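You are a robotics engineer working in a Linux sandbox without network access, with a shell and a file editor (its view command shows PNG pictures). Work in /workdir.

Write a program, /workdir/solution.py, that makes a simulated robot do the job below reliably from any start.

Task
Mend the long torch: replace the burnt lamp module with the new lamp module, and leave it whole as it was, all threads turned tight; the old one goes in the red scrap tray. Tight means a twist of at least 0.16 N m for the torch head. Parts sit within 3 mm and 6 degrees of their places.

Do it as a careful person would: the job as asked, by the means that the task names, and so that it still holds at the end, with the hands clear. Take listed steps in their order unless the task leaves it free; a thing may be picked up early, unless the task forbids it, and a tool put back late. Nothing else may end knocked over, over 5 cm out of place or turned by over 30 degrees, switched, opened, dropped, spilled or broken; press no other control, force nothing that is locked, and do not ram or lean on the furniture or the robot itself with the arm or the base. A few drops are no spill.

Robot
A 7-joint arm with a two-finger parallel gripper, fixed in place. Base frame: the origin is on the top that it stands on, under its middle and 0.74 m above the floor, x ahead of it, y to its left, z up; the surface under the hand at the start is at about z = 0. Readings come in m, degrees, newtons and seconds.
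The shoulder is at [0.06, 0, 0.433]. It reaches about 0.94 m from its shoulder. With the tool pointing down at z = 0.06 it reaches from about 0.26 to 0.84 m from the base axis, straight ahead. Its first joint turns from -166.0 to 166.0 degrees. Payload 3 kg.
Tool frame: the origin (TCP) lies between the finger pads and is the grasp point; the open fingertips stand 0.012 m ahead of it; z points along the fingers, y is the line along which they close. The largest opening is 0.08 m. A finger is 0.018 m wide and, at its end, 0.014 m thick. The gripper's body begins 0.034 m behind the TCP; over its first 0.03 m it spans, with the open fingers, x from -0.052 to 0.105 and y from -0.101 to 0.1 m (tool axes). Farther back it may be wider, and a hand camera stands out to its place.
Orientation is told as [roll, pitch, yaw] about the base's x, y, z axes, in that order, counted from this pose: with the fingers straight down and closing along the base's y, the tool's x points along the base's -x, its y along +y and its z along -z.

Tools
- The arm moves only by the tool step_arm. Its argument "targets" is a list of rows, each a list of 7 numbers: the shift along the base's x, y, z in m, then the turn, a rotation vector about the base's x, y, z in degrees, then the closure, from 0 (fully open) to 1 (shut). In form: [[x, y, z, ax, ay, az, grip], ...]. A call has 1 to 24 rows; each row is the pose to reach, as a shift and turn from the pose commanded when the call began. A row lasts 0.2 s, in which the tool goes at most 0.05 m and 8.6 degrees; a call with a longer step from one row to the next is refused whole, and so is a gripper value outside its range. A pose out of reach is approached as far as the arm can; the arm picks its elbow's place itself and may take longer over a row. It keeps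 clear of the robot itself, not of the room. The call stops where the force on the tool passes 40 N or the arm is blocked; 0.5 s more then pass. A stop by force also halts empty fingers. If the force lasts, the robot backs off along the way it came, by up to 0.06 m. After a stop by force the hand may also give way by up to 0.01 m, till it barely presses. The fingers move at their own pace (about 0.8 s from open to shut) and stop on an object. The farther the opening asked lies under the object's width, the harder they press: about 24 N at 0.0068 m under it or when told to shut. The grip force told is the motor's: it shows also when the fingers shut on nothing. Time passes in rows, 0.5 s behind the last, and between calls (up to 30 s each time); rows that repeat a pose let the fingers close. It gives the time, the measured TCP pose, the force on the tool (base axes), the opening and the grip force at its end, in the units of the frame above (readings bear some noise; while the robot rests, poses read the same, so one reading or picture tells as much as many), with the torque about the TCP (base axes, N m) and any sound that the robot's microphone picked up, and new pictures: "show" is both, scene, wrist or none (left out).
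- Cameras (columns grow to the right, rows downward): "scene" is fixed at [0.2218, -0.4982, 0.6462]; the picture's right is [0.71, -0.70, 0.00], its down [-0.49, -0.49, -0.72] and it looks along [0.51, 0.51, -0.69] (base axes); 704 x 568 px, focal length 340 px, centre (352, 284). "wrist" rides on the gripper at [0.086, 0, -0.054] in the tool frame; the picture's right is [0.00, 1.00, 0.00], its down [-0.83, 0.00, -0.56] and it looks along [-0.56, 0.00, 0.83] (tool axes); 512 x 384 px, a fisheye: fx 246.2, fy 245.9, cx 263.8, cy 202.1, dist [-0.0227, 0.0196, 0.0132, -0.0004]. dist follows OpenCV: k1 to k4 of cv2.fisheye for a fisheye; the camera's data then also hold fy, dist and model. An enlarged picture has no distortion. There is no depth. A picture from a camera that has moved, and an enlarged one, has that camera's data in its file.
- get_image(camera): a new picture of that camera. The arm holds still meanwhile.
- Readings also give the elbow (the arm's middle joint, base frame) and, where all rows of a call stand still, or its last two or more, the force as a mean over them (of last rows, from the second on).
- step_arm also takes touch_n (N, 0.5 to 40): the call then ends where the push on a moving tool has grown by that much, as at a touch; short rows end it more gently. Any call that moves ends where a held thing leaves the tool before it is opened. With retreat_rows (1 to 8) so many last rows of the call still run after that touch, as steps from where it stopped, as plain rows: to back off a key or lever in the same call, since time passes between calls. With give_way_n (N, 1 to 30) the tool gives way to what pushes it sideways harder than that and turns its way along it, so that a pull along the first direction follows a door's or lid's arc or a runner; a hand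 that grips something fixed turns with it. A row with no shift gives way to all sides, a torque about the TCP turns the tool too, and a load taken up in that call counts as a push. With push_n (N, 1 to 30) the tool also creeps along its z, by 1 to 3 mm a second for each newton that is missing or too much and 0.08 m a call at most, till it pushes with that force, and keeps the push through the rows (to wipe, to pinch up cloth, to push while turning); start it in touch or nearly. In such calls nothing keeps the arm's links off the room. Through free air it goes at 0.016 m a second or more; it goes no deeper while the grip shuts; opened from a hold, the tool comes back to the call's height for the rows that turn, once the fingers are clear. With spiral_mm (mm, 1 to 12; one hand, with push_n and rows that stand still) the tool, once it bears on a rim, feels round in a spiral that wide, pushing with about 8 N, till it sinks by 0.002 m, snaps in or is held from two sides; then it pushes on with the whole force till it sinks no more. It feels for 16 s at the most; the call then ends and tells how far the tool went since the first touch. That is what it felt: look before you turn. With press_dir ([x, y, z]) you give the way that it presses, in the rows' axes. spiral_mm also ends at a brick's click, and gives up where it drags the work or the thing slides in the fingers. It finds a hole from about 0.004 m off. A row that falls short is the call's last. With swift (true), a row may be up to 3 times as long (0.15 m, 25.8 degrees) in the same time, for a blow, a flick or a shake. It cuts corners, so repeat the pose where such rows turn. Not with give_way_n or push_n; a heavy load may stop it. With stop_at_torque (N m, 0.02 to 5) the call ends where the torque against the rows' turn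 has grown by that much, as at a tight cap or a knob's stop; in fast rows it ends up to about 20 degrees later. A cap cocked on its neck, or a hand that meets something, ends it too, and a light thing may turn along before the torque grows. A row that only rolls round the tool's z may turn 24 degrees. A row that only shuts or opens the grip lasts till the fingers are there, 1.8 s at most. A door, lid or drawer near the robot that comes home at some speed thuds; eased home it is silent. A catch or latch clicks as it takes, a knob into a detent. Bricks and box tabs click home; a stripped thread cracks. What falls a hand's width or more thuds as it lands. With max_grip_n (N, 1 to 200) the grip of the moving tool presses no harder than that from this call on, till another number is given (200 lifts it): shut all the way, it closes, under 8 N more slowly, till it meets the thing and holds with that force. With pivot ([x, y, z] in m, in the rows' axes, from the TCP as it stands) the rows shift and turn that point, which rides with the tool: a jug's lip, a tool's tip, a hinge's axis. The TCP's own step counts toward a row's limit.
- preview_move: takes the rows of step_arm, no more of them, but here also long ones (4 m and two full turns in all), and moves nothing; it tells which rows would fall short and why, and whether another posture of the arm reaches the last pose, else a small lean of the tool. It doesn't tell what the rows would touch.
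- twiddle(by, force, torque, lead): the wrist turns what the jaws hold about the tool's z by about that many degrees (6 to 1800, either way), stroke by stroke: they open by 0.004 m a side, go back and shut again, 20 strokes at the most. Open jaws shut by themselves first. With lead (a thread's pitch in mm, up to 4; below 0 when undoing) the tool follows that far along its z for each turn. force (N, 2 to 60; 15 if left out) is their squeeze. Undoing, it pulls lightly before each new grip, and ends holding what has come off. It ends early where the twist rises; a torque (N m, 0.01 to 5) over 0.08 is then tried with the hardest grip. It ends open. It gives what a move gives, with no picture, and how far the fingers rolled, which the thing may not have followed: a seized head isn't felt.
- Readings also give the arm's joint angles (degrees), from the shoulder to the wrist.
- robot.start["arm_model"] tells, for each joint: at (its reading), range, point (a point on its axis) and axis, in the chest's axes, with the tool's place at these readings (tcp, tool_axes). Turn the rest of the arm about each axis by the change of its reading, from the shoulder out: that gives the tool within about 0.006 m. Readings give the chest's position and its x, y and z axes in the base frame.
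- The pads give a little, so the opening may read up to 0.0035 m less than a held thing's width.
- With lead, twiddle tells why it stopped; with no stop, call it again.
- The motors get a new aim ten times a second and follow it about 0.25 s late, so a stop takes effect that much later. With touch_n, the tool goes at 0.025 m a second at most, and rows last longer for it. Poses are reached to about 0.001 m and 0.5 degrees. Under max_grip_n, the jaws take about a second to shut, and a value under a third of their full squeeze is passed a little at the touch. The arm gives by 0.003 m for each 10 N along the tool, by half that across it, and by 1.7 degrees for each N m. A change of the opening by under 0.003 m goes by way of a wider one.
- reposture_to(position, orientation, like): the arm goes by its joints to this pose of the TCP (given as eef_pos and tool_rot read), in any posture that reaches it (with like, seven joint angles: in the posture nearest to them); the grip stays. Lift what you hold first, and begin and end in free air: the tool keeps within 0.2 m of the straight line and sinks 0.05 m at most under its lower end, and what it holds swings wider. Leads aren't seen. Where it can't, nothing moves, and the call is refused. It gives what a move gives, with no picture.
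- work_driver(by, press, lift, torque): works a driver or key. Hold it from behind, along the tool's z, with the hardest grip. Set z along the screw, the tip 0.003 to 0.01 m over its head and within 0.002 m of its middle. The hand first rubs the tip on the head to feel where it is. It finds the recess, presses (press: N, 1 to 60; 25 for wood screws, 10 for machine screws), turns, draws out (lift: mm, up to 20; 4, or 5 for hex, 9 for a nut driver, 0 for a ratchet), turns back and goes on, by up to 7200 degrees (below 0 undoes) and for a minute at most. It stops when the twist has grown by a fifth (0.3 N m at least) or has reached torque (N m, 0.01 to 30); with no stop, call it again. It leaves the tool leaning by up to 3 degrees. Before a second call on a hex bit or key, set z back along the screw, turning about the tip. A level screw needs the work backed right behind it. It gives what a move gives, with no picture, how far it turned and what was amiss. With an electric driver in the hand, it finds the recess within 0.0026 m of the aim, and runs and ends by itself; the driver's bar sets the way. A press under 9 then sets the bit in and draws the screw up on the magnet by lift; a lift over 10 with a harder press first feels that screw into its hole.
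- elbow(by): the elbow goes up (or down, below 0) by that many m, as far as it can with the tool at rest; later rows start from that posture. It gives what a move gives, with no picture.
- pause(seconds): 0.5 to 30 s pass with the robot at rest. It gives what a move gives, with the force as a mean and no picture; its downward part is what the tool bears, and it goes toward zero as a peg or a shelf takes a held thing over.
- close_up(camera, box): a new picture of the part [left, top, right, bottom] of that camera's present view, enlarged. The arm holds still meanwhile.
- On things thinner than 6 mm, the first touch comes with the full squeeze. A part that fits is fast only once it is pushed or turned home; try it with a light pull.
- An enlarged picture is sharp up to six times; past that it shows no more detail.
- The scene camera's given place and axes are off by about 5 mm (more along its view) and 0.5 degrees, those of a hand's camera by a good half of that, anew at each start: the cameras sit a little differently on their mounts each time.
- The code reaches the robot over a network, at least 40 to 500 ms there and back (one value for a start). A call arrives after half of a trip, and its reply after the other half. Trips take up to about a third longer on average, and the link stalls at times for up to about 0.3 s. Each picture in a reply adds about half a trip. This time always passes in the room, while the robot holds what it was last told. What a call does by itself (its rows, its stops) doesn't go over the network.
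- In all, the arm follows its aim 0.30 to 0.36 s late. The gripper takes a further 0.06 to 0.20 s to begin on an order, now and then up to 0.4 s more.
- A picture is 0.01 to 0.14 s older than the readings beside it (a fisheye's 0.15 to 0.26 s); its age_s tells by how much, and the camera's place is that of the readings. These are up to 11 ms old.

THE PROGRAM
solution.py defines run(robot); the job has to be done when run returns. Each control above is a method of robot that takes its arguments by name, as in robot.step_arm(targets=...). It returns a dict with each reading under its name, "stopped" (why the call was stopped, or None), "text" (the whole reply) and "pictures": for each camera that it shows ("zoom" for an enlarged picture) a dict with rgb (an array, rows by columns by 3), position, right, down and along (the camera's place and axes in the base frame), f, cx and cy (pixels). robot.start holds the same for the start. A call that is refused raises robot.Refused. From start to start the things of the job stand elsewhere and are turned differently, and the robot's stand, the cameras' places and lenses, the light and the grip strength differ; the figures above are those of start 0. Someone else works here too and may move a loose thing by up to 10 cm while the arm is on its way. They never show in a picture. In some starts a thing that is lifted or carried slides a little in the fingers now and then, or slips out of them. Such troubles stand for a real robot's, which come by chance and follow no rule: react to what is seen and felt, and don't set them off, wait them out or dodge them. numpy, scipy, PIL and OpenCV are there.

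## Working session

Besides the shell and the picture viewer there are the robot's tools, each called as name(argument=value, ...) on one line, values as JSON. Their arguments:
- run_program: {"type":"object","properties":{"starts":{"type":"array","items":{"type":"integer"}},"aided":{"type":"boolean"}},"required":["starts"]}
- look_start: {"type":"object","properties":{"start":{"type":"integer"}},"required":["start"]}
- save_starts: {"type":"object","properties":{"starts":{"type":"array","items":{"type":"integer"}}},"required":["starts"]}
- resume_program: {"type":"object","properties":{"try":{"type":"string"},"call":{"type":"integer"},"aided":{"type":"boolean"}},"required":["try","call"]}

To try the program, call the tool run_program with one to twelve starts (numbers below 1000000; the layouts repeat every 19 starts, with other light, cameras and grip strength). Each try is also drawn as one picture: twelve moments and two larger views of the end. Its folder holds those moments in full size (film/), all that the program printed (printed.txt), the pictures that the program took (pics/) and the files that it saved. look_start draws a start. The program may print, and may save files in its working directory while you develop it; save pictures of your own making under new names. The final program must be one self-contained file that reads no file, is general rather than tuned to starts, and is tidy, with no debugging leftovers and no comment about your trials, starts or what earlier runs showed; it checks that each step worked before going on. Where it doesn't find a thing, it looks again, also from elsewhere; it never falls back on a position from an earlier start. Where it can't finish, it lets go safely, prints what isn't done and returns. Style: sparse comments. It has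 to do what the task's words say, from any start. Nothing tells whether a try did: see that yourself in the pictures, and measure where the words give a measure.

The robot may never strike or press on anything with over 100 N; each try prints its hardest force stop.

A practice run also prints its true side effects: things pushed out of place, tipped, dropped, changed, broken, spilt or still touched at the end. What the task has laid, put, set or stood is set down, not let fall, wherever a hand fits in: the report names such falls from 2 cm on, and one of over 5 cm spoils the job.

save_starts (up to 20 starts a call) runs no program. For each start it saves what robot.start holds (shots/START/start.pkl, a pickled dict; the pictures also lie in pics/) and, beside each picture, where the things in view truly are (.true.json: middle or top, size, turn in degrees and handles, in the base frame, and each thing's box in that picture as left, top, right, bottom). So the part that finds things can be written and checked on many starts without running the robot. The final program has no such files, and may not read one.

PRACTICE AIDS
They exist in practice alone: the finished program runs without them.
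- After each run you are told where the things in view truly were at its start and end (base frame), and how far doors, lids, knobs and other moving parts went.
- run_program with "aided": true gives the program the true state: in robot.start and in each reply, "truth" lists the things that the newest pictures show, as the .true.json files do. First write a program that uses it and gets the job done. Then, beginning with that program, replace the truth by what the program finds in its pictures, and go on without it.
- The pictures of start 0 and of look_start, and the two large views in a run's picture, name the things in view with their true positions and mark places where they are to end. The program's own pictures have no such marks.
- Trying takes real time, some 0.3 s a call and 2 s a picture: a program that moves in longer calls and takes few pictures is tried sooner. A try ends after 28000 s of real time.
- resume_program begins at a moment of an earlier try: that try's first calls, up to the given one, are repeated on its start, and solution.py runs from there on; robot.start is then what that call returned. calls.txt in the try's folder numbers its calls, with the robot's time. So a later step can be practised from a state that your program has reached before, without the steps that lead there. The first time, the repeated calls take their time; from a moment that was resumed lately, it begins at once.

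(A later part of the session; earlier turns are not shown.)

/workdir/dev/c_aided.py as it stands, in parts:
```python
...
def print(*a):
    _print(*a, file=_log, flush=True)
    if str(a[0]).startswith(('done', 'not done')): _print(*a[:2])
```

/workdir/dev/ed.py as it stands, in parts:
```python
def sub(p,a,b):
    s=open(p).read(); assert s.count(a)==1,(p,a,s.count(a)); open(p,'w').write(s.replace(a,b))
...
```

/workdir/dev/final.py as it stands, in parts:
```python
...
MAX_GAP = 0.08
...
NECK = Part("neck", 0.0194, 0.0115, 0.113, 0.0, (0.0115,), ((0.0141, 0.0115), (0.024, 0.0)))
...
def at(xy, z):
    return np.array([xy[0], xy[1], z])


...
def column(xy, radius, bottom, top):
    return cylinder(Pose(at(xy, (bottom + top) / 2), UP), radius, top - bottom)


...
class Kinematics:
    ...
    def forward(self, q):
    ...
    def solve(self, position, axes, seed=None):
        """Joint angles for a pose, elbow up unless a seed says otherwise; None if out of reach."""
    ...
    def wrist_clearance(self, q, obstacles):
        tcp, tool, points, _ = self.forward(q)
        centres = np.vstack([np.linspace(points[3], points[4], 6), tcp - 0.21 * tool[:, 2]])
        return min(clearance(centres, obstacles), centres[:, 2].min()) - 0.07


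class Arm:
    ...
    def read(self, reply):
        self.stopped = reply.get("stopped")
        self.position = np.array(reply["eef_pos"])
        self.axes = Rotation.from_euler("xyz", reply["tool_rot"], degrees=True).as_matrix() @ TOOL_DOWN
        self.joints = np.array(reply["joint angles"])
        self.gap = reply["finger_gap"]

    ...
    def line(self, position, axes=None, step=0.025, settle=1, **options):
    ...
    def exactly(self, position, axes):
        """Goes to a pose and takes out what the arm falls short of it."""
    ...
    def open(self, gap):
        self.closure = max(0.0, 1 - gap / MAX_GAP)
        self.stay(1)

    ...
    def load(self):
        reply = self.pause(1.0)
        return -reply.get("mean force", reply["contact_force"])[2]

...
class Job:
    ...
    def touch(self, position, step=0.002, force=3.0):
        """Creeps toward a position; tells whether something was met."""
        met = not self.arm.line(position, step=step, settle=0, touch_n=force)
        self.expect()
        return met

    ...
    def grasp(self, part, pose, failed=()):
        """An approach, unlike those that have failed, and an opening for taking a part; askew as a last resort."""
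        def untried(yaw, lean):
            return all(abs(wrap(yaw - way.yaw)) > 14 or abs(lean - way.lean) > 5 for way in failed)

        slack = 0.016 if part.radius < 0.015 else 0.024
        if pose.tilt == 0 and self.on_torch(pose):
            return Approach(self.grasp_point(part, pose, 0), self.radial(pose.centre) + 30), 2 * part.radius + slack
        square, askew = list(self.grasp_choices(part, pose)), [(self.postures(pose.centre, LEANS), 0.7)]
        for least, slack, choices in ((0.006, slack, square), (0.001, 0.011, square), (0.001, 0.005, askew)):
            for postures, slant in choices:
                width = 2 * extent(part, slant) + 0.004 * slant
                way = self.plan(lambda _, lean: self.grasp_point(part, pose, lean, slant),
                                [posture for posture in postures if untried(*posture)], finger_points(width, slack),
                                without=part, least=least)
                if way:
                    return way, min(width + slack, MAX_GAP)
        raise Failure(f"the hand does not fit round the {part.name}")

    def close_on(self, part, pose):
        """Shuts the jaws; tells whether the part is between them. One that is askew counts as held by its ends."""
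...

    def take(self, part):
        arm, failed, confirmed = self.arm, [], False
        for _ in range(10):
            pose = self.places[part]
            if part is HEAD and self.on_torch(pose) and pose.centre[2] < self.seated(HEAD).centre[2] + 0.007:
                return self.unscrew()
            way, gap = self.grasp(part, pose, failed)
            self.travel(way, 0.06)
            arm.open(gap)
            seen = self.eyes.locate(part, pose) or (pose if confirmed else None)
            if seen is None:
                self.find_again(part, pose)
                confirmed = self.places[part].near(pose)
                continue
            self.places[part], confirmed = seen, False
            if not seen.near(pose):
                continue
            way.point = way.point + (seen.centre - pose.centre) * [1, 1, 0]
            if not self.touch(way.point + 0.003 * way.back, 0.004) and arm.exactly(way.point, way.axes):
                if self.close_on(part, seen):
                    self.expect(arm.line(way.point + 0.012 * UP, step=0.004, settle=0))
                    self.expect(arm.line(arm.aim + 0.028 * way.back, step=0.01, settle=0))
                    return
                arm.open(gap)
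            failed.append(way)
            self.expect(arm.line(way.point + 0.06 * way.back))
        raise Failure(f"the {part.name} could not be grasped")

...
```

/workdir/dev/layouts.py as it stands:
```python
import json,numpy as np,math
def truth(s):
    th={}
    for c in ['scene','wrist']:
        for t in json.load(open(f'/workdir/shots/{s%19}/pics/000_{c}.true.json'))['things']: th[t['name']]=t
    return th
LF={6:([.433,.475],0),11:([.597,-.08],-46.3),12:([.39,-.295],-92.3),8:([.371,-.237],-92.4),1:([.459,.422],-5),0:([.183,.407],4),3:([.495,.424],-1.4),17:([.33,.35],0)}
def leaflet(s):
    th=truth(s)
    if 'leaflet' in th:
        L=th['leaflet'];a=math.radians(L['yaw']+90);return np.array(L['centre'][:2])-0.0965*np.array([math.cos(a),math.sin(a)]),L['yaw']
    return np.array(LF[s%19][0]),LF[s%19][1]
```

```bash
cd /workdir && ls runs/023_start140/pics runs/022_start140 | head -50; cat dev/z_dev.py; cat dev/build.sh; cat solution.py
```

```text
runs/022_start140:
calls.txt
film
film.png
log.txt
pics
printed.txt
shots.pkl
solution.py

runs/023_start140/pics:
257_scene.json
257_scene.png


# ---- development wrapper
import os, pickle, time, traceback
NAMES = {HEAD: 'torch head', REFLECTOR: 'reflector', OLD_LAMP: 'burnt lamp module', NEW_LAMP: 'lamp module', NECK: 'long torch body', BEZEL: 'torch head'}
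_log = open('log.txt', 'w'); _state = dict(true={}, time=0, shots=[], job=None, fresh=[])
def log(*a): print(f"{_state['time']:.0f}s", *a, file=_log, flush=True)
def _mm(v): return (np.asarray(v) * 1000).round(1).tolist()
def _true(part):
    t = _state['true'].get(NAMES[part])
    return 'true ?' if not t else f"true {t['centre']} tilt {t.get('tilt')} yaw {t.get('yaw')}" + ('' if NAMES[part] in _state['fresh'] else ' STALE')
def _pose(p): return None if p is None else f"{_mm(p.centre)} tilt {p.tilt:.0f} dir {bearing(p.axis):.0f}"

class Spy:
    def __init__(self, robot): self._r = robot; self.start = robot.start; self.Refused = robot.Refused; self.learn(robot.start)
    def learn(self, r):
        _state['time'] = r.get('time', _state['time'])
        if r.get('truth') is not None and r.get('pictures'):
            _state['fresh'] = [t['name'] for t in r['truth']]
            for t in r['truth']: _state['true'][t['name']] = t
    def __getattr__(self, name):
        def call(**k):
            try: r = getattr(self._r, name)(**k)
            except self.Refused as e: log('REFUSED', name, e); raise
            self.learn(r)
            if r.get('stopped') and 'push on' not in r['stopped']: log('   stop:', r['stopped'][:90], r.get('contact_force'))
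            if r.get('sound') or 'thud' in r.get('text', '') or 'crack' in r.get('text', ''): log('   sound:', r.get('sound'), r['text'][-120:].replace('\n', ' '))
            return r
        return call

def _wrap(owner, name, after=None, before=None):
    get = owner.get if isinstance(owner, dict) else lambda n: getattr(owner, n)
    f = get(name)
    def g(*a, **k):
        if before: before(*a, **k)
        r = f(*a, **k)
        if after: after(r, *a, **k)
        return r
    owner.__setitem__(name, g) if isinstance(owner, dict) else setattr(owner, name, g)

def _keep(v, eyes, *a):
    tag = [f.name for f in traceback.extract_stack() if f.name not in ('g', '_keep', 'zoom', 'wide', '<lambda>', '<genexpr>', 'look_round')][-1]
    p = dict(v.picture); p['rgb'] = cv2.imencode('.png', p['rgb'], [cv2.IMWRITE_PNG_COMPRESSION, 1])[1]
    _state['shots'].append(dict(tag=tag, picture=p, tool=v.tool, mount=eyes.mount, true=dict(_state['true']), fresh=_state['fresh'], time=_state['time'], args=[np.asarray(x) for x in a]))
def _n(): return f"#{len(_state['shots']) - 1}"
G = globals()
_wrap(Eyes, 'wide', _keep); _wrap(Eyes, 'zoom', _keep)
_wrap(G, 'fit_nearby', lambda r, part, *a: log('  nearby', _n(), part.name, _pose(r[0]), f'q {r[1]:.2f}', _true(part)))
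_wrap(G, 'fit_free', lambda r, part, views, *a: log('    free', _n(), len(views), _pose(r[0]), f'q {r[1]:.2f}'))
_wrap(G, 'end_marks', lambda r, part, views, pose: log(f'    marks {r:.2f}', _pose(pose)))
_wrap(Job, 'inspect', lambda r, j, part, *a: log('  inspected', r, _pose(j.places.get(part)), _true(part)))
_wrap(G, 'fit_bezel', lambda r, *a: log('  bezel', _n(), _pose(r[0]), f'q {r[1]:.2f}'))
_wrap(G, 'fit_held', lambda r, part, view, pose: log('  held', _n(), part.name, 'moved', _mm((r[0].centre - pose.centre) @ view.tool[1]), _pose(r[0]), f'q {r[1]:.2f}', _true(part)))
_wrap(G, 'colour_share', lambda r, part, *a: r > 0.3 or log('  WRONG COLOUR', part.name))
_wrap(G, 'find_tray', lambda r, *a: log('  tray', _n(), _mm(r[0][0]), f'{r[0][1]:.0f} q {r[1]:.2f}', _state['true'].get('scrap tray', {}).get('top')))
_wrap(G, 'find_leaflet', lambda r, *a: log('  leaflet', _mm(r[0][0]), f'{r[0][1]:.0f} q {r[1]:.2f}'))
_wrap(G, 'find_wall', lambda r, v, torch, a: log('  wall', r and f'{wall_face(*r)(at(torch, 0)):.3f} {r[1]:.0f}'))
_wrap(G, 'guesses', lambda r, part, *a: log('  guesses', _n(), [_mm(p) for p in r[:3]], _true(part)))
_wrap(Job, 'search', lambda r, j, part, near: log('FOUND', part.name, _pose(j.places[part]), _true(part)), lambda j, part, near: log('SEARCH', part.name, _mm(near)))
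_wrap(Job, 'grasp', lambda r, j, part, pose, *a: log('grasp', part.name, f'turn {wrap(r[0].yaw - j.radial(pose.centre), 45):.0f} lean {r[0].lean} slanted {r[0].slanted} gap {r[1]:.3f}'))
_wrap(Job, 'close_on', lambda r, j, part, pose: log('close', part.name, r, j.arm.gap))
_wrap(Job, 'set_down', lambda r, j, way, xy, floor: log('set down', r, _mm(xy), f'lean {way.lean:.0f}'))
_wrap(Job, 'touch', lambda r, j, p, *a, **k: r and log('  touched', _mm(j.arm.position - p)))
_wrap(Job, 'put_on_torch', lambda r, j, below: log('put on', below.name, r))
_wrap(Job, 'calibrate', lambda r, j, *a: log('torch', _mm(j.torch), _true(HEAD)))
_wrap(Arm, 'twist', lambda r, a: log(f'  twist {r:.2f}'))
_wrap(Arm, 'load', lambda r, a: log(f'  load {r:.1f}'))
_wrap(TableMap, 'bare', lambda r, t, xy, radius: r or log('  NOT BARE', _mm(xy)))

FORCE = {}
_travel = Job.travel
def _travel_dropping(job, way, distance=0.0):
    todo = _state['force']
    if job.held and todo and todo[0][0] is job.held and (todo[0][1] == 'out') == (np.linalg.norm(job.arm.aim[:2] - job.torch) < 0.03):
        _, kind, share, lean = todo.pop(0)
        if lean >= 50:
            arm = job.arm; xy = way.point[:2] if kind == 'out' else _state['from']
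            w = job.plan(job.resting(xy, 0.002), job.postures(xy, [lean]), finger_points(arm.gap, 0.02))
            w = w or job.plan(job.resting(xy, 0.015), job.postures(xy, [lean]), finger_points(arm.gap, 0.02))
            if w:
                _travel(job, w, 0.05); job.touch(w.point); log('FORCED TIP', job.held.name, _mm(xy))
                arm.open(arm.gap + 0.02); arm.line(arm.aim + 0.06 * w.back); arm.shut(40)
                raise Dropped
            log('NO TIP'); return _travel(job, way, distance)
        _travel(job, way, distance); arm = job.arm; home = job.torch if np.linalg.norm(way.point[:2] - job.torch) > 0.04 else _state['from']
        arm.line(at(arm.aim, 0.2)); xy = arm.aim[:2] + share * (home - arm.aim[:2])
        arm.line(at(xy, 0.2), tool_axes(way.yaw, lean)); log('FORCED DROP', job.held.name, _mm(xy))
        arm.open(0.08); arm.line(arm.aim, tool_axes(way.yaw)); job.way_out = UP; arm.shut(40)
        raise Dropped
    _state['from'] = way.point[:2]
    _travel(job, way, distance)
Job.travel = _travel_dropping

ASKEW = {}
_grasp = Job.grasp
def _grasp_askew(job, part, pose, failed=()):
    todo = _state['askew']
    if 60 < pose.tilt < 120 and part in todo and not failed:
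        turn, lean = todo[part]; width = 2 * extent(part, 0.7) + 0.0028
        way = job.plan(lambda _, lean: job.grasp_point(part, pose, lean, 0.7), [(bearing(pose.axis) + s * turn + e, l) for l in (lean, 0) for s in (1, -1) for e in (0, 180)], finger_points(width, 0.005), without=part, least=0.001)
        if way: log('ASKEW', part.name, turn, way.lean); return way, min(MAX_GAP, width + 0.005)
    return _grasp(job, part, pose, failed)
Job.grasp = _grasp_askew
_wrap(Job, 'close_on', lambda r, j, part, pose: 60 < pose.tilt < 120 and _state['askew'].pop(part, None) and log('  grip', j.grip and j.grip.axis.round(2)))

_run = run
def run(robot):
    number = int(os.getcwd().split('start')[-1].split('_')[0]); _state['force'] = list(FORCE.get(number, [])); _state['askew'] = dict(ASKEW.get(number, {}))
    try: _run(Spy(robot))
    except Exception: log(traceback.format_exc()); print(traceback.format_exc()[-600:])
    finally: pickle.dump(_state['shots'], open('shots.pkl', 'wb')); log('cpu', round(time.process_time()))
#!/bin/bash
cd /workdir; cat dev/a_core.py dev/b_view.py dev/b2_find.py dev/d_job.py > dev/final.py
if [ "$1" = dev ]; then cat dev/final.py dev/z_dev.py > solution.py; [ -n "$2" ] && echo "FORCE.update($2)" >> solution.py; else cp dev/final.py solution.py; fi
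cd /tmp && python3 -c "exec(open('/workdir/solution.py').read())" && wc -l /workdir/solution.py
import numpy as np
def run(robot):
    s = robot.start
    print({k: s[k] for k in ('eef_pos', 'tool_rot', 'joint angles', 'elbow', 'stopped') if k in s})
    robot.get_image(camera='scene')
```

View /workdir/runs/023_start140/pics/257_scene.png

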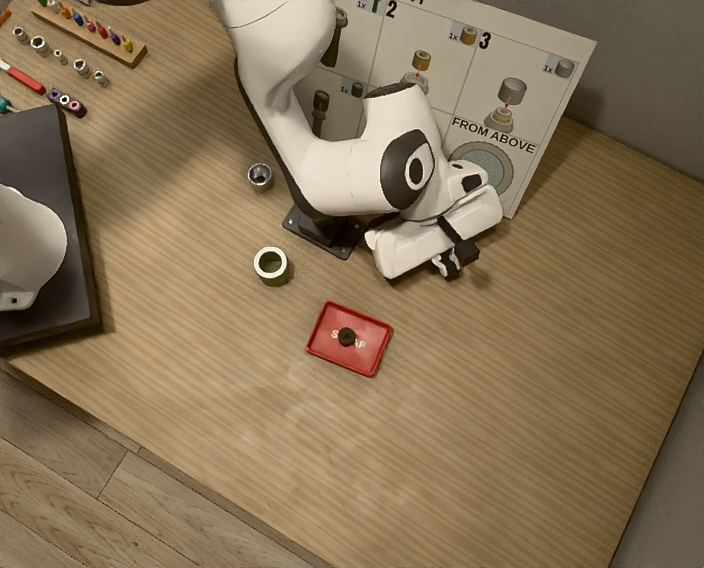

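```bash
cd /workdir && tail -40 runs/022_start140/log.txt | cut -c1-220; cat runs/022_start140/printed.txt | tail -20; grep -n "block" runs/022_start140/calls.txt | head; cat dev/b2_find.py | sed -n 1,360p
```

```text
1169s     marks 0.20 [623.3, -100.8, 11.4] tilt 180 dir -180
1169s   inspected True [623.3, -100.8, 11.4] tilt 180 dir -180 true [0.623, -0.101, 0.012] tilt 180 yaw 121.0
1169s set down True [624.7, -91.3] lean -25
1169s put on neck False
1169s grasp new lamp module turn 90 lean -25 slanted True gap 0.042
1182s   nearby #142 new lamp module [623.4, -97.8, 11.4] tilt 180 dir 0 q 0.41 true [0.623, -0.101, 0.012] tilt 180 yaw 121.0
1182s     marks -0.25 [623.4, -97.8, 11.4] tilt 0 dir -180
1182s     marks 0.48 [623.4, -97.8, 11.4] tilt 180 dir 0
1193s close new lamp module True 0.025
1196s   held #143 new lamp module moved [-2.1, -0.0, 1.2] [621.6, -106.5, 47.6] tilt 180 dir 170 q 0.34 true [0.621, -0.111, 0.049] tilt 180 yaw 121.0
1196s   NOT BARE [601.2, -131.9]
1196s   NOT BARE [614.7, -112.6]
1196s   NOT BARE [636.4, -125.1]
1196s   NOT BARE [620.4, -148.0]
1196s   NOT BARE [639.5, -164.0]
1196s   NOT BARE [658.0, -137.6]
1219s   held #145 new lamp module moved [1.7, -0.0, -3.2] [657.3, -178.8, 90.1] tilt 110 dir -77 q 0.46 true [0.658, -0.18, 0.089] tilt 110 yaw 172.0
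1224s    stop: stopped in row 14: the arm was blocked (forearm on something outside); the commanded pose  [-1.0, 0.9, -1.7]
1224s   touched [2.7, -1.5, 8.1]
1225s set down False [658.7, -180.1] lean 45
1225s   NOT BARE [584.6, -148.5]
1225s   NOT BARE [616.7, -186.8]
1225s   NOT BARE [600.7, -167.7]
1262s   held #147 new lamp module moved [-0.7, -0.0, 1.4] [367.7, 177.9, 85.1] tilt 105 dir -95 q 0.56 true [0.368, 0.178, 0.086] tilt 110 yaw 154.0
1268s    stop: stopped in row 7: the force on the tool changed by as much as was asked; the commanded pos [0.2, 0.5, 0.3]
1268s   touched [0.1, 0.1, 10.7]
1272s   nearby #148 new lamp module [366.9, 186.7, 11.4] tilt 0 dir 0 q 0.17 true [0.367, 0.186, 0.013] tilt 90 yaw 176.0
1288s     free #151 3 [366.2, 182.5, 8.3] tilt 1 dir 110 q 0.30
1288s     free #151 3 [366.3, 183.3, 19.9] tilt 13 dir 92 q 0.32
1288s     free #151 3 [366.6, 186.9, 10.9] tilt 56 dir -93 q 0.32
1288s     free #151 3 [366.2, 182.6, 11.0] tilt 72 dir -93 q 0.34
1288s     free #151 3 [368.5, 185.3, 21.0] tilt 85 dir -4 q 0.28
1288s     free #151 3 [366.7, 187.1, 13.5] tilt 91 dir 86 q 0.54
1298s     free #152 4 [366.9, 187.0, 13.7] tilt 91 dir 87 q 0.58
1298s     marks 0.36 [366.9, 187.0, 12.8] tilt 90 dir 87
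1298s     marks 0.06 [366.9, 187.0, 12.8] tilt 90 dir -93
1298s   inspected True [366.9, 187.0, 12.8] tilt 90 dir 87 true [0.367, 0.186, 0.013] tilt 90 yaw 176.0
1298s set down True [367.8, 180.1] lean 45
1298s put on neck False
1303s cpu 334
Stopped, because the new lamp module could not be brought to its place. Not done: putting the torch together with the new lamp module; tightening the torch head.


# ---------------------------------------------------------------- finding things

def ramp(values, low, high):
    return np.clip((values - low) / (high - low), 0, 1).astype(np.float32)


def circle(radius, z, count=12):
    return np.array([radius * heading(angle) + z * UP for angle in np.arange(count) * 360 / count])


def rectangle(length, width, z):
    shares = np.linspace(-0.5, 0.5, 7)
    sides = np.vstack([grid(shares, (-0.5, 0.5)), grid((-0.5, 0.5), shares[1:-1])])
    return np.c_[sides * [length, width], np.full(len(sides), z)]


def placed(points, places):
    """Points of a pattern at many places, each given as x, y and a turn."""
    angle = np.radians(places[:, 2:])
    x, y, z = points.T
    return np.stack([places[:, :1] + x * np.cos(angle) - y * np.sin(angle),
                     places[:, 1:2] + x * np.sin(angle) + y * np.cos(angle), z + 0 * angle], -1)


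def share(views, colour, points, places):
    """How much of a pattern has a colour, at many places, as far as it is in sight."""
    points = placed(points, places)
    values = np.hstack([view.colour(colour, points) for view in views])
    return (np.nansum(values, 1) + 0.1) / (np.isfinite(values).sum(1) + 1)


def peaks(candidates, values, apart, count):
    found, values = [], values.copy()
    while len(found) < count and values.max() > 0:
        found.append((candidates[values.argmax()], float(values.max())))
        values[np.linalg.norm(candidates[:, :2] - found[-1][0][:2], axis=1) < apart] = 0
    return found


def around(xy, reach, step, *more):
    offsets = np.arange(-(reach // step), reach // step + 1) * step
    return grid(xy[0] + offsets, xy[1] + offsets, *more)


def on_table(places):
    """Which places lie in the part of the table that the arm can work on."""
    xy = places[:, :2]
    return (np.linalg.norm(xy, axis=1) < 0.88) & (ROBOT_STAND(np.c_[xy, np.zeros(len(xy))]) > 0.01)


def torch_candidates(views):
    """Places with an olive column over a dark foot, the likeliest first."""
    shaft = grid([0], [0], np.linspace(0.055, 0.15, 8))
    foot, ground = circle(0.026, 0.015, 8), circle(0.085, 0, 8)

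    def score(places):
        return sum(share([view], "olive", shaft, places) ** 0.5 * share([view], "dark", foot, places)
                   * (1 - share([view], "dark", ground, places)) for view in views)

    places = around((0, 0), 0.88, 0.007, [0])
    places = places[on_table(places)]
    return [(place[:2], value) for place, value in peaks(places, scores(score, places), 0.05, 4)]


def find_holder(views, torch):
    """The direction of the holder's long side."""
    places = grid(torch[:1], torch[1:], np.arange(0, 180, 2))
    inside, beyond = rectangle(0.11, 0.06, 0.008), rectangle(0.13, 0.081, 0.008)
    values = share(views, "dark", inside, places) - share(views, "dark", beyond, places)
    return places[values.argmax(), 2]


def find_leaflet(views, torch):
    """The middle of the leaflet's lower edge and that edge's direction, with a score."""
    def face(across, rise):
        return grid(across, rise) @ [[1, 0, 0], [0, LEAFLET_RUN, LEAFLET_HEIGHT]]

    def contrast(places, margin):
        half, rises = LEAFLET_WIDTH / 2, np.linspace(0.05, 0.5, 6)
        across, lowest = np.linspace(margin - half, half - margin, 14), margin / LEAFLET_HEIGHT
        borders = [(face(across, [lowest]), grid(across, [-margin], [0]), 2)]
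        borders += [(face([side * (half - margin)], rises), face([side * (half + margin)], rises), 0.5)
                    for side in (-1, 1)]
        return sum(weight * (share(views, "pale", inside, places) - share(views, "pale", beyond, places))
                   for inside, beyond, weight in borders) / 3

    places = np.vstack([np.c_[placed(grid(np.arange(-0.24, 0.25, 0.03), np.arange(0.06, 0.3, 0.012), [0]),
                                     np.array([[*torch, turn]]))[0, :, :2], np.full(17 * 20, turn)]
                        for turn in range(0, 360, 5)])
    place = places[scores(lambda p: contrast(p, 0.018), places).argmax()]
    for margin in (0.012, 0.005):
        place, value = climb(lambda p: contrast(p, margin), place, [margin, margin, 200 * margin], 2)
    return (place[:2], place[2]), value


def find_wall(views, torch, angle):
    """A point and the direction of the foot of the wall behind the leaflet, or None."""
    across = np.r_[np.linspace(-0.55, -0.25, 10), np.linspace(0.25, 0.55, 10)]
    places = np.array([[*(torch + back * heading(turn + 90)[:2]), turn]
                       for back in np.arange(0.32, 0.55, 0.005) for turn in angle + np.arange(-12, 13)])
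    values = sum(np.sign(margin) * share(views, "grey", grid(across, [margin], [0]), places)
                 for margin in (-0.02, -0.008, 0.008, 0.02)) / 2
    place = places[values.argmax()]
    return (place[:2], place[2]) if values.max() > 0.15 else None


def find_tray(views, near, reach):
    """The tray's middle and direction, with a score."""
    length, width, height = TRAY_SIZE

    def contrast(places, margin):
        inside, beyond = (np.vstack([rectangle(length + grown, width + grown, z) for z in (0.002, height)])
                          for grown in (-2 * margin, 2 * margin))
        return share(views, "red", inside, places) - share(views, "red", beyond, places)

    places = around(near, reach, 0.012, [0])
    redness = scores(lambda p: share(views, "red", circle(0.032, height), p), places) * on_table(places)
    best = (near, 0.0), 0.0
    for place, _ in peaks(places, redness, 0.08, 3):
        turned = around(place, 0.031, 0.006, np.arange(0, 180, 10))
        place = turned[contrast(turned, 0.007).argmax()]
        for margin in (0.006, 0.003):
            place, value = climb(lambda p: contrast(p, margin), place, [margin, margin, 800 * margin], 2)
        if value > best[1]:
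            best = (place[:2], place[2]), value
    return best


def fit(part, views, states, moves, tolerance):
    """The best of some states (middle and axis), refined by the allowed moves; with its score."""
    def score(states):
        return likeness(part, views, states[:, :3], unit(states[:, 3:]), tolerance)

    state = states[scores(score, states).argmax()]
    while True:
        tolerance /= 2.5
        steps = np.full(len(moves), 2 * tolerance)
        amounts, value = climb(lambda a: score(state + a @ moves), np.zeros(len(moves)), steps, 2)
        state = state + amounts @ moves
        if tolerance < 0.0002:
            return Pose(state[:3], unit(state[3:])), value


def shifts(*directions):
    return np.c_[directions, np.zeros((len(directions), 3))]


def fit_nearby(part, views, pose, reach):
    """A part's pose, if it has only been shifted and turned on its floor."""
    moves = np.vstack([np.eye(6)[:2], np.r_[np.zeros(3), 50 * np.cross(UP, pose.axis)]])
    states = around(pose.centre, reach, 0.002, pose.centre[2:], *pose.axis[:, None])
    return fit(part, views, states, moves[:2 if abs(pose.axis[2]) == 1 else 3], 0.001)


def resting_states(part, xy, floors, tilt, reach):
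    """The states of a plain cylinder that rests near a place at a tilt."""
    cos, sin = heading(tilt)[:2]
    turn = 180 if tilt == 90 else 360
    angles = np.linspace(0, turn, max(1, round(turn / 15 * sin)), endpoint=False)
    return np.vstack([around(xy, reach, 0.2 * part.radius, np.array(floors) + extent(part, cos),
                             *(sin * heading(angle) + cos * UP)[:, None]) for angle in angles])


def best_state(part, views, states):
    values = scores(lambda s: likeness(part.plain, views, s[:, :3], s[:, 3:], 0.1 * part.radius), states)
    return states[values.argmax()], values.max()


def fit_free(part, views, states):
    """The pose of a part's plain outline, which does not tell its top from its foot."""
    state, _ = best_state(part, views, states)
    aside = unit(np.cross(state[3:], [0.3, 0.9, 0.1]))
    swings = np.c_[np.zeros((2, 3)), np.array([aside, np.cross(state[3:], aside)]) / part.radius]
    return fit(part.plain, views, state[None], np.vstack([np.eye(6)[:3], swings]), 0.1 * part.radius)


def end_marks(part, views, pose):
    """How clearly a part's end faces look as they would in a pose: by their rings, and by the new lamp's yellow."""
    side = unit(np.cross(pose.axis, [0.3, 0.9, 0.1]))
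    ring = circle(1, 0, 48)[None, :, :2] @ [side, np.cross(pose.axis, side)]
    total, weights = 0.0, 0.01
    for view in views:
        end = np.sign((view.origin - pose.centre) @ pose.axis)
        middle = pose.centre + end * part.height / 2 * pose.axis
        weight = max(0.0, end * unit(view.origin - middle) @ pose.axis) ** 2
        marks = [view.follows(pose.centre + (height - part.height / 2) * pose.axis + radius * ring,
                              np.cross(pose.axis, ring), view.spread(0.0003, middle)).mean() - 0.25
                 for radius, height in part.rings if radius < part.radius and end * (height - part.height / 2) > 0]
        if part is NEW_LAMP:
            lamp, surround = (np.median(view.colour("warmth", points))
                              for points in (middle + 0.002 * (ring + end * pose.axis), middle + 0.008 * ring))
            marks.append(np.nan_to_num(end * (np.clip(lamp - surround, 0, 0.8) - 0.4)))
        total, weights = total + weight * sum(marks), weights + weight * max(1, len(marks))
    return total / weights


def colour_share(part, views, pose):
    """How much of a part's side has its colour; all of it, if there is no telling."""
    values = [np.nan]
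    for view in views:
        sight = unit(view.origin - pose.centre)
        if part.colour and abs(sight @ pose.axis) < 0.99:
            aside = unit(np.cross(pose.axis, sight))
            sides = unit(np.cross(aside, pose.axis) + np.linspace(-1, 1, 5)[:, None, None] * aside)
            lines = pose.centre + part.radius * sides + np.linspace(-0.3, 0.3, 7)[:, None] * part.height * pose.axis
            values.extend(view.colour(part.colour, lines).ravel())
    return float(np.nanmean(values)) if np.isfinite(values).any() else 1.0


def settled(part, pose, floor):
    """A pose without the small errors of a part that rests squarely on its floor."""
    if abs(pose.axis[2]) > 0.99:
        axis = np.sign(pose.axis[2]) * UP
    elif abs(pose.axis[2]) < 0.1:
        axis = unit(pose.axis * [1, 1, 0])
    else:
        return pose
    error = pose.centre[2] - extent(part, axis[2]) - floor
    return Pose(pose.centre - (error if error < 0.003 else 0) * UP, axis)


def fit_bezel(view, centre, reach):
    sight = unit(centre - view.origin)
    aside = unit(np.cross(sight, UP))
    states = around(centre, reach, 0.002, centre[2] + np.array([-0.004, 0, 0.004]), [0], [0], [1])
    return fit(BEZEL, [view], states, shifts(aside, np.cross(aside, sight), 3 * sight), 0.001)


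def fit_held(part, view, pose):
    """A held part can only slide between the pads and swing about the line that joins them."""
    x, y, z = view.tool[1].T
    sight = unit(pose.centre - view.origin - (pose.centre - view.origin) @ y * y)
    swing = np.cross(y, pose.axis)
    moves = np.vstack([shifts(np.cross(y, sight), 2 * sight), np.r_[np.zeros(3), 50 * swing]])
    tries = grid(np.arange(-0.009, 0.0091, 0.0015), np.arange(-0.006, 0.0181, 0.0015), np.arange(-0.6, 0.61, 0.1))
    states = np.r_[pose.centre, pose.axis] + tries @ np.vstack([shifts(x, z), np.r_[np.zeros(3), swing]])
    slid = fit(part, [view], states[abs(tries[:, 2]) < 0.01], moves[:2], 0.0008)
    swung = fit(part, [view], states, moves, 0.0008)
    return swung if swung[1] > slid[1] + 0.04 else slid


def calibrate(views, sightings, mount, torch):
    """The hand camera's true mount and the torch's place, from the bezel's places in the camera's frame."""
    def errors(x):
        found = [(x[:6] - mount) / ([0.003] * 3 + [0.005] * 3)]
        for view, there in zip(views, sightings):
            view.place(x[:6])
            error = (at(x[6:], BEZEL.seat + BEZEL.height / 2) - view.origin) @ view.axes - there
            found.append((error - 0.7 * (error @ unit(there)) * unit(there)) / 0.0002)
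        return np.concatenate(found)

    result = least_squares(errors, np.r_[mount, torch], x_scale=0.001, loss="soft_l1", f_scale=2)
    return result.x[:6], result.x[6:]


class TableMap:
    """Where the table shows something other than bare wood."""
    STEP = 0.003

    def __init__(self, views, middle, reach, obstacles):
        self.places, self.obstacles = around(middle, reach, self.STEP, [0.008]), obstacles
        side = round(len(self.places) ** 0.5)
        points = self.places.reshape(side, side, 3)
        self.layers = np.array([self.oddness(view, points, obstacles) for view in views])

    @staticmethod
    def oddness(view, points, obstacles):
        coarse = points[::3, ::3]
        sight = (view.origin - coarse) / (view.origin[2] - coarse[..., 2:])
        rays = coarse + np.arange(0, min(0.26, view.origin[2]), 0.02)[:, None, None, None] * sight
        room = np.min([distance(rays).min(0) for distance in obstacles], 0).astype(np.float32)
        room = np.pad(cv2.resize(room, None, fx=3, fy=3), (0, 1), "edge")[1:len(points) + 1, 1:len(points) + 1]
        foreign = view.colour("red", points) + view.colour("pale", points)
        seen = np.isfinite(foreign) & (room > 0.008)
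        smooth = blur(view.rgb, 0.4 * TableMap.STEP * view.pixels_per_metre(points.mean((0, 1))))
        image = 60 * np.log(view.sample(smooth, view.project(points)) / 6 + 1)
        weights = seen[..., None] * np.ones(3, np.float32)
        filled = np.where(weights, image, blur(image * weights, 12) / (blur(weights, 12) + 1e-6))
        red, green, blue = np.moveaxis(image - cv2.medianBlur(filled.astype(np.uint8), 31) - 0.5, -1, 0) / 60
        odd = np.sqrt(green ** 2 + 9 * (red - green) ** 2 + 9 * (green - blue) ** 2)
        return np.where(seen, np.maximum(odd, 0.5 * foreign), np.nan)

    def bare(self, xy, radius):
        near = np.linalg.norm(self.places[:, :2] - xy, axis=1) < radius
        odd = np.fmin.reduce(self.layers).ravel()[near]
        return np.isfinite(odd).mean() > 0.5 and (odd > 0.4).sum() * self.STEP ** 2 < 0.016 ** 2

    def things(self, radius):
        """The places that look most like a thing of this size."""
        seen = np.isfinite(self.layers)
        spread = 0.6 * radius / self.STEP
        odd = np.array([blur(np.nan_to_num(np.minimum(layer, 0.8)), spread) for layer in self.layers])
        standing_out = odd - 0.7 * np.array([blur(layer, 3 * spread) for layer in odd])
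        values = ((standing_out * seen).sum(0) / (seen.sum(0) + 0.5)).ravel() * on_table(self.places)
        return [place[:2] for place, _ in peaks(self.places, values, 2.5 * radius, 10)]


def guesses(part, views, table, tray):
    """The places on the table or in the tray at which a part may be, the likeliest first."""
    found, things = [], table.things(part.radius)
    for xy, reach in [(tray, 0.05 - part.radius), *((xy, 0.6 * part.radius + 0.005) for xy in things)]:
        seeing = [view for view in views if view.sees(at(xy, 0.015), table.obstacles)]
        if seeing:
            states = np.vstack([resting_states(part, xy, [0.002], tilt, reach) for tilt in (0, 90)])
            found.append(best_state(part, seeing, states))
    return [state[:2] for state, _ in sorted(found, key=lambda guess: -guess[1])]


class Eyes:
    """The hand camera."""

    def __init__(self, robot, arm):
        self.robot, self.arm = robot, arm
        self.lens = robot.start["pictures"]["wrist"]
        given = View(self.lens)
        self.mount = np.r_[(given.origin - arm.position) @ arm.axes,
                           Rotation.from_matrix(arm.axes.T @ given.axes).as_rotvec()]

    def view(self, picture):
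        return View(picture, (self.arm.position, self.arm.axes), self.mount)

    def wide(self):
        return self.view(self.robot.get_image(camera="wrist")["pictures"]["wrist"])

    def zoom(self, point, reach):
        whole = self.view(self.lens)
        half = max(43, reach * whole.pixels_per_metre(point))
        middle, limit = whole.project(point), np.array(whole.rgb.shape[1::-1]) - 1
        low, high = np.clip(middle - half, 0, limit).astype(int), np.clip(middle + half, 0, limit).astype(int)
        if (high - low).min() < half:
            return self.wide()
        return self.view(self.robot.close_up(camera="wrist", box=[*low.tolist(), *high.tolist()])["pictures"]["zoom"])

    def locate(self, part, pose, reach=0.012):
        """A part's exact pose, if it is still about where it was."""
        views = [self.zoom(pose.centre, max(part.radius, part.height / 2) + reach + 0.01)]
        seen, value = fit_nearby(part, views, pose, reach)
        if value < GOOD_FIT or (part is not OLD_LAMP and colour_share(part, views, seen) < 0.3):
            return None
        flipped = Pose(seen.centre, -seen.axis)
        if part in BELOW and end_marks(part, views, flipped) > end_marks(part, views, seen) + 0.25:
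            return flipped
        return seen

    def in_hand(self, part, grip):
        """A held part's pose in the tool frame, given the one it last had."""
        position, axes = self.arm.position, self.arm.axes
        if abs(grip.axis[1]) > 0.5:
            return grip
        pose = Pose(position + axes @ grip.centre, axes @ grip.axis)
        seen, value = fit_held(part, self.zoom(pose.centre + 0.004 * axes[:, 2], part.radius + 0.024), pose)
        return Pose((seen.centre - position) @ axes, seen.axis @ axes) if value > GOOD_FIT else grip
```

```bash
cd /workdir && cat > /tmp/t_fa.py <<'E'
import pickle,sys
exec(open('/workdir/dev/final.py').read())
s=pickle.load(open('/workdir/shots/7/start.pkl','rb'))
k=Kinematics(s)
q=np.array([24.9,62.9,-37.7,106.1,-48.4,16.0,-49.2])
tcp,tool,points,axes=k.forward(q)
print(tcp.round(3)); print(points.round(3)); print(axes.round(2))
torch=np.array([0.498,-0.045])
top=at(torch,0.1245)
for p in np.linspace(points[3],points[4],12): print(p.round(3), np.linalg.norm(p-top).round(3))
obs=[column(torch, 0.024, 0.102, NECK.seat),column(torch, 0.021, NECK.seat, NECK.seat + NECK.height)]
print(k.wrist_clearance(q,obs))
q2=k.solve(tcp,tool); print(q2.round(1), k.wrist_clearance(q2,obs), k.forward(q2)[2].round(3))
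E
python3 /tmp/t_fa.py; grep -n "" runs/022_start140/calls.txt | sed -n 245,260p | cut -c1-250
```

```text
[ 0.661 -0.171  0.044]
[[ 0.06   0.     0.433]
 [ 0.06   0.     0.433]
 [ 0.315  0.118  0.577]
 [ 0.363  0.085  0.519]
 [ 0.57  -0.083  0.23 ]
 [ 0.57  -0.083  0.23 ]
 [ 0.644 -0.102  0.115]]
[[ 0.    0.    1.  ]
 [-0.42  0.91  0.  ]
 [ 0.81  0.37  0.46]
 [-0.08  0.83 -0.54]
 [ 0.34 -0.49 -0.8 ]
 [-0.75  0.37 -0.54]
 [ 0.17 -0.69 -0.7 ]]
[0.363 0.085 0.519] 0.437
[0.382 0.07  0.493] 0.403
[0.401 0.055 0.466] 0.369
[0.42  0.039 0.44 ] 0.336
[0.439 0.024 0.414] 0.303
[0.458 0.009 0.388] 0.272
[ 0.476 -0.006  0.362] 0.241
[ 0.495 -0.022  0.335] 0.212
[ 0.514 -0.037  0.309] 0.185
[ 0.533 -0.052  0.283] 0.162
[ 0.552 -0.068  0.257] 0.144
[ 0.57  -0.083  0.23 ] 0.134
0.052111596725456344
[ 29.6  66.  -41.9 107.5 -36.8  12.7 -56.6] 0.04188934670403209 [[ 0.06   0.     0.433]
 [ 0.06   0.     0.433]
 [ 0.311  0.143  0.561]
 [ 0.36   0.107  0.505]
 [ 0.562 -0.078  0.224]
 [ 0.562 -0.078  0.224]
 [ 0.644 -0.102  0.115]]
245:245 484.2 s step_arm
246:246 485.7 s step_arm
247:247 485.8 s close_up
248:248 490.3 s reposture_to
249:249 491.6 s step_arm
250:250 491.6 s close_up
251:251 495.1 s reposture_to
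252:252 496.4 s step_arm
253:253 496.4 s close_up
254:254 499.9 s reposture_to
255:255 501.2 s step_arm
256:256 501.3 s close_up
257:257 507.8 s reposture_to
258:258 509.1 s step_arm
259:259 509.2 s close_up
260:260 511.0 s step_arm
```

```bash
cd /workdir && cat dev/t_gr.py dev/t_plan.py; cat dev/ed.py; tail -30 runs/022_start143/log.txt | cut -c1-200
```

```text
exec(open('/workdir/dev/t_common.py').read())
import re
byname={p.name:p for p in NAMES}
for run in sys.argv[1:]:
    try: S=load(run)
    except Exception: continue
    j,W=scene(S); last=None; idx=0
    for l in open(f'/workdir/runs/{run}/log.txt'):
        m=re.search(r'#(\d+)',l)
        if m: idx=int(m[1])
        m=re.search(r'inspected True \[(.*?)\] tilt (\d+) dir (-?\d+)',l)
        if m:
            t=float(m[2]); ax=math.sin(math.radians(t))*heading(float(m[3]))+math.cos(math.radians(t))*UP
            last=Pose(np.array(eval(m[1]))/1000,np.round(ax) if t in(0,180) else ax); at_=idx; continue
        m=re.search(r'grasp (.*?) (turn.*)',l)
        if m and last is not None and at_==idx:
            part=byname[m[1]]; s=S[idx]
            j.places={p:Pose(np.array(s['true'][n]['centre']),UP) for p,n in NAMES.items() if p is not part and n in s['true']}
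            t0=time.time()
            try: w,g=j.grasp(part,last); r=f'turn {wrap(w.yaw - j.radial(last.centre), 45):.0f} lean {w.lean} slanted {w.slanted} gap {g:.3f}'
            except Failure as e: r=str(e)
            print(run[1:3]+'/'+run[9:],part.name[:9],P(last),'SAME' if r==m[2] else f'{m[2]} -> {r}',f'{time.time()-t0:.1f}s',flush=True); last=None
import sys,pickle,json,time
exec(open('/workdir/dev/a_core.py').read());exec(open('/workdir/dev/layouts.py').read())
K=Kinematics(pickle.load(open('/workdir/shots/0/start.pkl','rb')))
for s in (2,6,10,11,12,13,15):
    th=truth(s);T=np.array(th['torch head']['centre']);ang=th['torch head']['yaw'];M=np.array(th['lamp module']['centre'])
    obs=[column(T,.015,0,.1),column(T,.024,.102,.113),column(T,.019,.113,.124),block(T,ang,.058,.058,.042),block(T,ang,.118,.069,.01),ROBOT_STAND,tray_walls(np.array(th['scrap tray']['top']),th['scrap tray']['yaw']),leaflet_wedge(*leaflet(s))]
    out=[]
    for lean in (-25,-18,-10,0,10,20,30,40):
        best=(-1,)
        for yr in range(-110,201,5):
            R=tool_axes(bearing(M-K.shoulder)+yr,lean);p=at(M,.023)
            for tilt in (0,1):
                back=-R[:,2] if tilt else UP
                path=p+np.array([0,.015,.03,.045,.06,.08,.1,.14])[:,None,None]*back
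                hp=path+HAND_POINTS@R.T;fp=path+finger_points(.042)@R.T
                cs=[float(o(hp).min()) for o in obs]+[hp[...,2].min(),clearance(fp,obs)+.004]
                c=min(cs)
                if c>best[0] and K.solve(p,R) is not None: best=(c,yr,tilt,int(np.argmin(cs)))
        out.append(f'{lean}:{best[0]*1000:.0f}{best[1:]}')
    print(s,' '.join(out))
def sub(p,a,b):
    s=open(p).read(); assert s.count(a)==1,(p,a,s.count(a)); open(p,'w').write(s.replace(a,b))
def cut(p,a,z,b):
    s=open(p).read(); i=s.index(a); j=s.index(z,i); open(p,'w').write(s[:i]+b+s[j:])
A,B,F,D,Z=['/workdir/dev/'+n+'.py' for n in ('a_core','b_view','b2_find','d_job','z_dev')]
709s FORCED DROP new lamp module [272.4, 373.9]
710s    sound: None  -180.0] chest position: [0.0, -0.0, 0.4331] chest axes: [[1.0, 0.0, 0.0], [0.0, 1.0, 0.0], [0.0, 0.0, 1.0]] heard: thud
717s SEARCH new lamp module [272.5, 373.6, 199.6]
733s   tray #99 [466.5, 299.1] 26 q 0.50 [0.466, 0.298, 0.004]
733s   guesses #99 [[466.5, 296.5], [233.1, 449.0], [435.4, 320.8]] true [0.233, 0.448, 0.013] tilt 90 yaw 13.0
751s     free #102 3 [465.8, 297.2, 14.5] tilt 1 dir 172 q 0.64
751s     free #102 3 [468.2, 296.4, 16.3] tilt 23 dir 161 q 0.45
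751s     free #102 3 [470.0, 297.2, 23.3] tilt 45 dir 173 q 0.33
751s     free #102 3 [464.7, 296.6, 15.4] tilt 73 dir 141 q 0.23
751s     free #102 3 [465.2, 296.7, 15.9] tilt 99 dir 54 q 0.22
751s     free #102 3 [467.6, 296.0, 9.8] tilt 92 dir 152 q 0.21
751s   inspected False None true [0.233, 0.448, 0.013] tilt 90 yaw 13.0
768s     free #105 3 [232.4, 449.0, 9.0] tilt 12 dir 61 q 0.30
768s     free #105 3 [232.4, 449.0, 8.7] tilt 12 dir 62 q 0.30
768s     free #105 3 [235.0, 451.3, 16.7] tilt 47 dir -169 q 0.30
768s     free #105 3 [232.4, 449.1, 12.0] tilt 62 dir -161 q 0.28
768s     free #105 3 [233.6, 450.3, 13.5] tilt 80 dir 19 q 0.24
768s     free #105 3 [233.1, 448.7, 12.7] tilt 92 dir 103 q 0.52
778s     free #106 4 [233.1, 449.0, 13.3] tilt 91 dir 103 q 0.56
778s     marks 0.22 [233.1, 449.0, 12.8] tilt 90 dir 103
778s     marks 0.16 [233.1, 449.0, 12.8] tilt 90 dir -77
778s   inspected True [233.1, 449.0, 12.8] tilt 90 dir 103 true [0.233, 0.448, 0.013] tilt 90 yaw 13.0
778s FOUND new lamp module [233.1, 449.0, 12.8] tilt 90 dir 103 true [0.233, 0.448, 0.013] tilt 90 yaw 13.0
778s grasp new lamp module turn 0 lean -10 slanted False gap 0.042
797s   nearby #107 new lamp module [233.1, 449.6, 12.8] tilt 90 dir 103 q 0.59 true [0.233, 0.448, 0.013] tilt 90 yaw 13.0
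797s     marks 0.24 [233.1, 449.6, 12.8] tilt 90 dir -77
797s     marks 0.21 [233.1, 449.6, 12.8] tilt 90 dir 103
802s    stop: stopped in row 15: the force on the tool changed by as much as was asked; the commanded po [0.6, -1.0, 0.6]
802s   touched [-0.1, 0.2, 1.1]
817s cpu 142
```

```bash
cd /workdir && cp dev/final.py /tmp/final_before.py && cat > /tmp/e.py <<'E'
exec(open('/workdir/dev/ed.py').read())
sub(A,'''        tcp, tool, points, _ = self.forward(q)
        centres = np.vstack([np.linspace(points[3], points[4], 6), tcp - 0.21 * tool[:, 2]])
''','''        """The room round the wrist and the forearm, which bulges out along the sixth axis."""
        tcp, tool, points, axes = self.forward(q)
        forearm = np.linspace(points[3], points[4], 9)
        centres = np.vstack([forearm, forearm[-3:] + 0.065 * axes[5], tcp - 0.21 * tool[:, 2]])
''')
sub(D,'''                    return way, min(width + slack, MAX_GAP)
''','''                    return way, min(width + slack, MAX_GAP)
        if failed:
            return self.grasp(part, pose)
''')
sub(D,'''        """An approach, unlike those that have failed, and an opening for taking a part; askew as a last resort."""''',
'''        """An approach and an opening for taking a part; askew, or like one that has failed, as a last resort."""''')
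sub(D,'''            if not self.touch(way.point + 0.003 * way.back, 0.004) and arm.exactly(way.point, way.axes):
''','''            if self.reach(way):
''')
sub(D,'''    def take(self, part):
''','''    def reach(self, way):
        """Feels its way to an approach's pose; tells whether the hand got near enough to grasp."""
        arm = self.arm
        if not self.touch(way.point + 0.003 * way.back, 0.004):
            return arm.exactly(way.point, way.axes)
        return np.linalg.norm(arm.position - way.point) < 0.005 and arm.line(arm.aim + 0.001 * way.back)

    def take(self, part):
''')
E
python3 /tmp/e.py && dev/build.sh && python3 /tmp/t_fa.py | tail -9 && cat dev/t_common.py && ls runs | grep -E "^0(1[5-9]|2)" | tr '\n' ' '
```

```text
1534 /workdir/solution.py
[ 0.57  -0.083  0.23 ] 0.134
0.0009538284188021773
[ 29.6  66.  -41.9 107.5 -36.8  12.7 -56.6] -0.009404395642317508 [[ 0.06   0.     0.433]
 [ 0.06   0.     0.433]
 [ 0.311  0.143  0.561]
 [ 0.36   0.107  0.505]
 [ 0.562 -0.078  0.224]
 [ 0.562 -0.078  0.224]
 [ 0.644 -0.102  0.115]]
import sys,glob,pickle,time,dataclasses
for f in ['a_core','b_view','b2_find','d_job']: exec(open(f'/workdir/dev/{f}.py').read())
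sys.path.insert(0,'/workdir/dev'); from sh2 import sheet, load
NAMES = {HEAD: 'torch head', REFLECTOR: 'reflector', OLD_LAMP: 'burnt lamp module', NEW_LAMP: 'lamp module'}
def draw(view,part,pose,gain=1.0,im=None,col=(0,255,255)):
    if im is None: im=np.clip(255*(view.rgb/255)**0.7*gain,0,255).astype(np.uint8).copy()
    p,t,w=contour(part,pose.centre[None],pose.axis[None],view.origin,40)
    for u,ww in zip(view.project(p)[0],w[0]):
        if ww>0: cv2.circle(im,(int(u[0]*16),int(u[1]*16)),16,col,-1,cv2.LINE_AA,4)
    return im
def V(s,mount=None): return View(s['picture'],s['tool'],s['mount'] if mount is None else mount)
START=pickle.load(open('/workdir/shots/0/start.pkl','rb'))
def scene(S):
    W=[V(S[i],S[-1]['mount']) for i,s in enumerate(S) if s['tag']=='survey'][:3]
    j=Job.__new__(Job); j.torch=np.array(S[3]['true']['torch head']['centre'][:2]); j.holder_angle=find_holder(W,j.torch); j.leaflet=find_leaflet(W,j.torch)[0]; j.tray=find_tray(W,j.torch,0.45)[0]
    j.places={}; j.kinematics=Kinematics(START); j.held=None; j.wall=find_wall(W,j.torch,j.leaflet[1])
    return j,W
def P(p): return None if p is None else f"{(p.centre*1000).round(1).tolist()} t{p.tilt:.0f} d{bearing(p.axis):.0f}"
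015_start108 016_start109 017_start112 018_start113 018_start114 018_start115 018_start116 018_start117 018_start118 018_start119 018_start2000 018_start2001 018_start2002 018_start2003 018_start2004 019_start115 019_start120 019_start121 019_start122 019_start123 019_start124 019_start125 019_start126 019_start127 019_start129 019_start132 019_start2001 020_start121 020_start122 020_start124 020_start126 020_start127 020_start129 020_start2001 021_start127 021_start133 021_start134 021_start136 022_start134 022_start137 022_start138 022_start139 022_start140 022_start141 022_start142 022_start143 023_start140 
```

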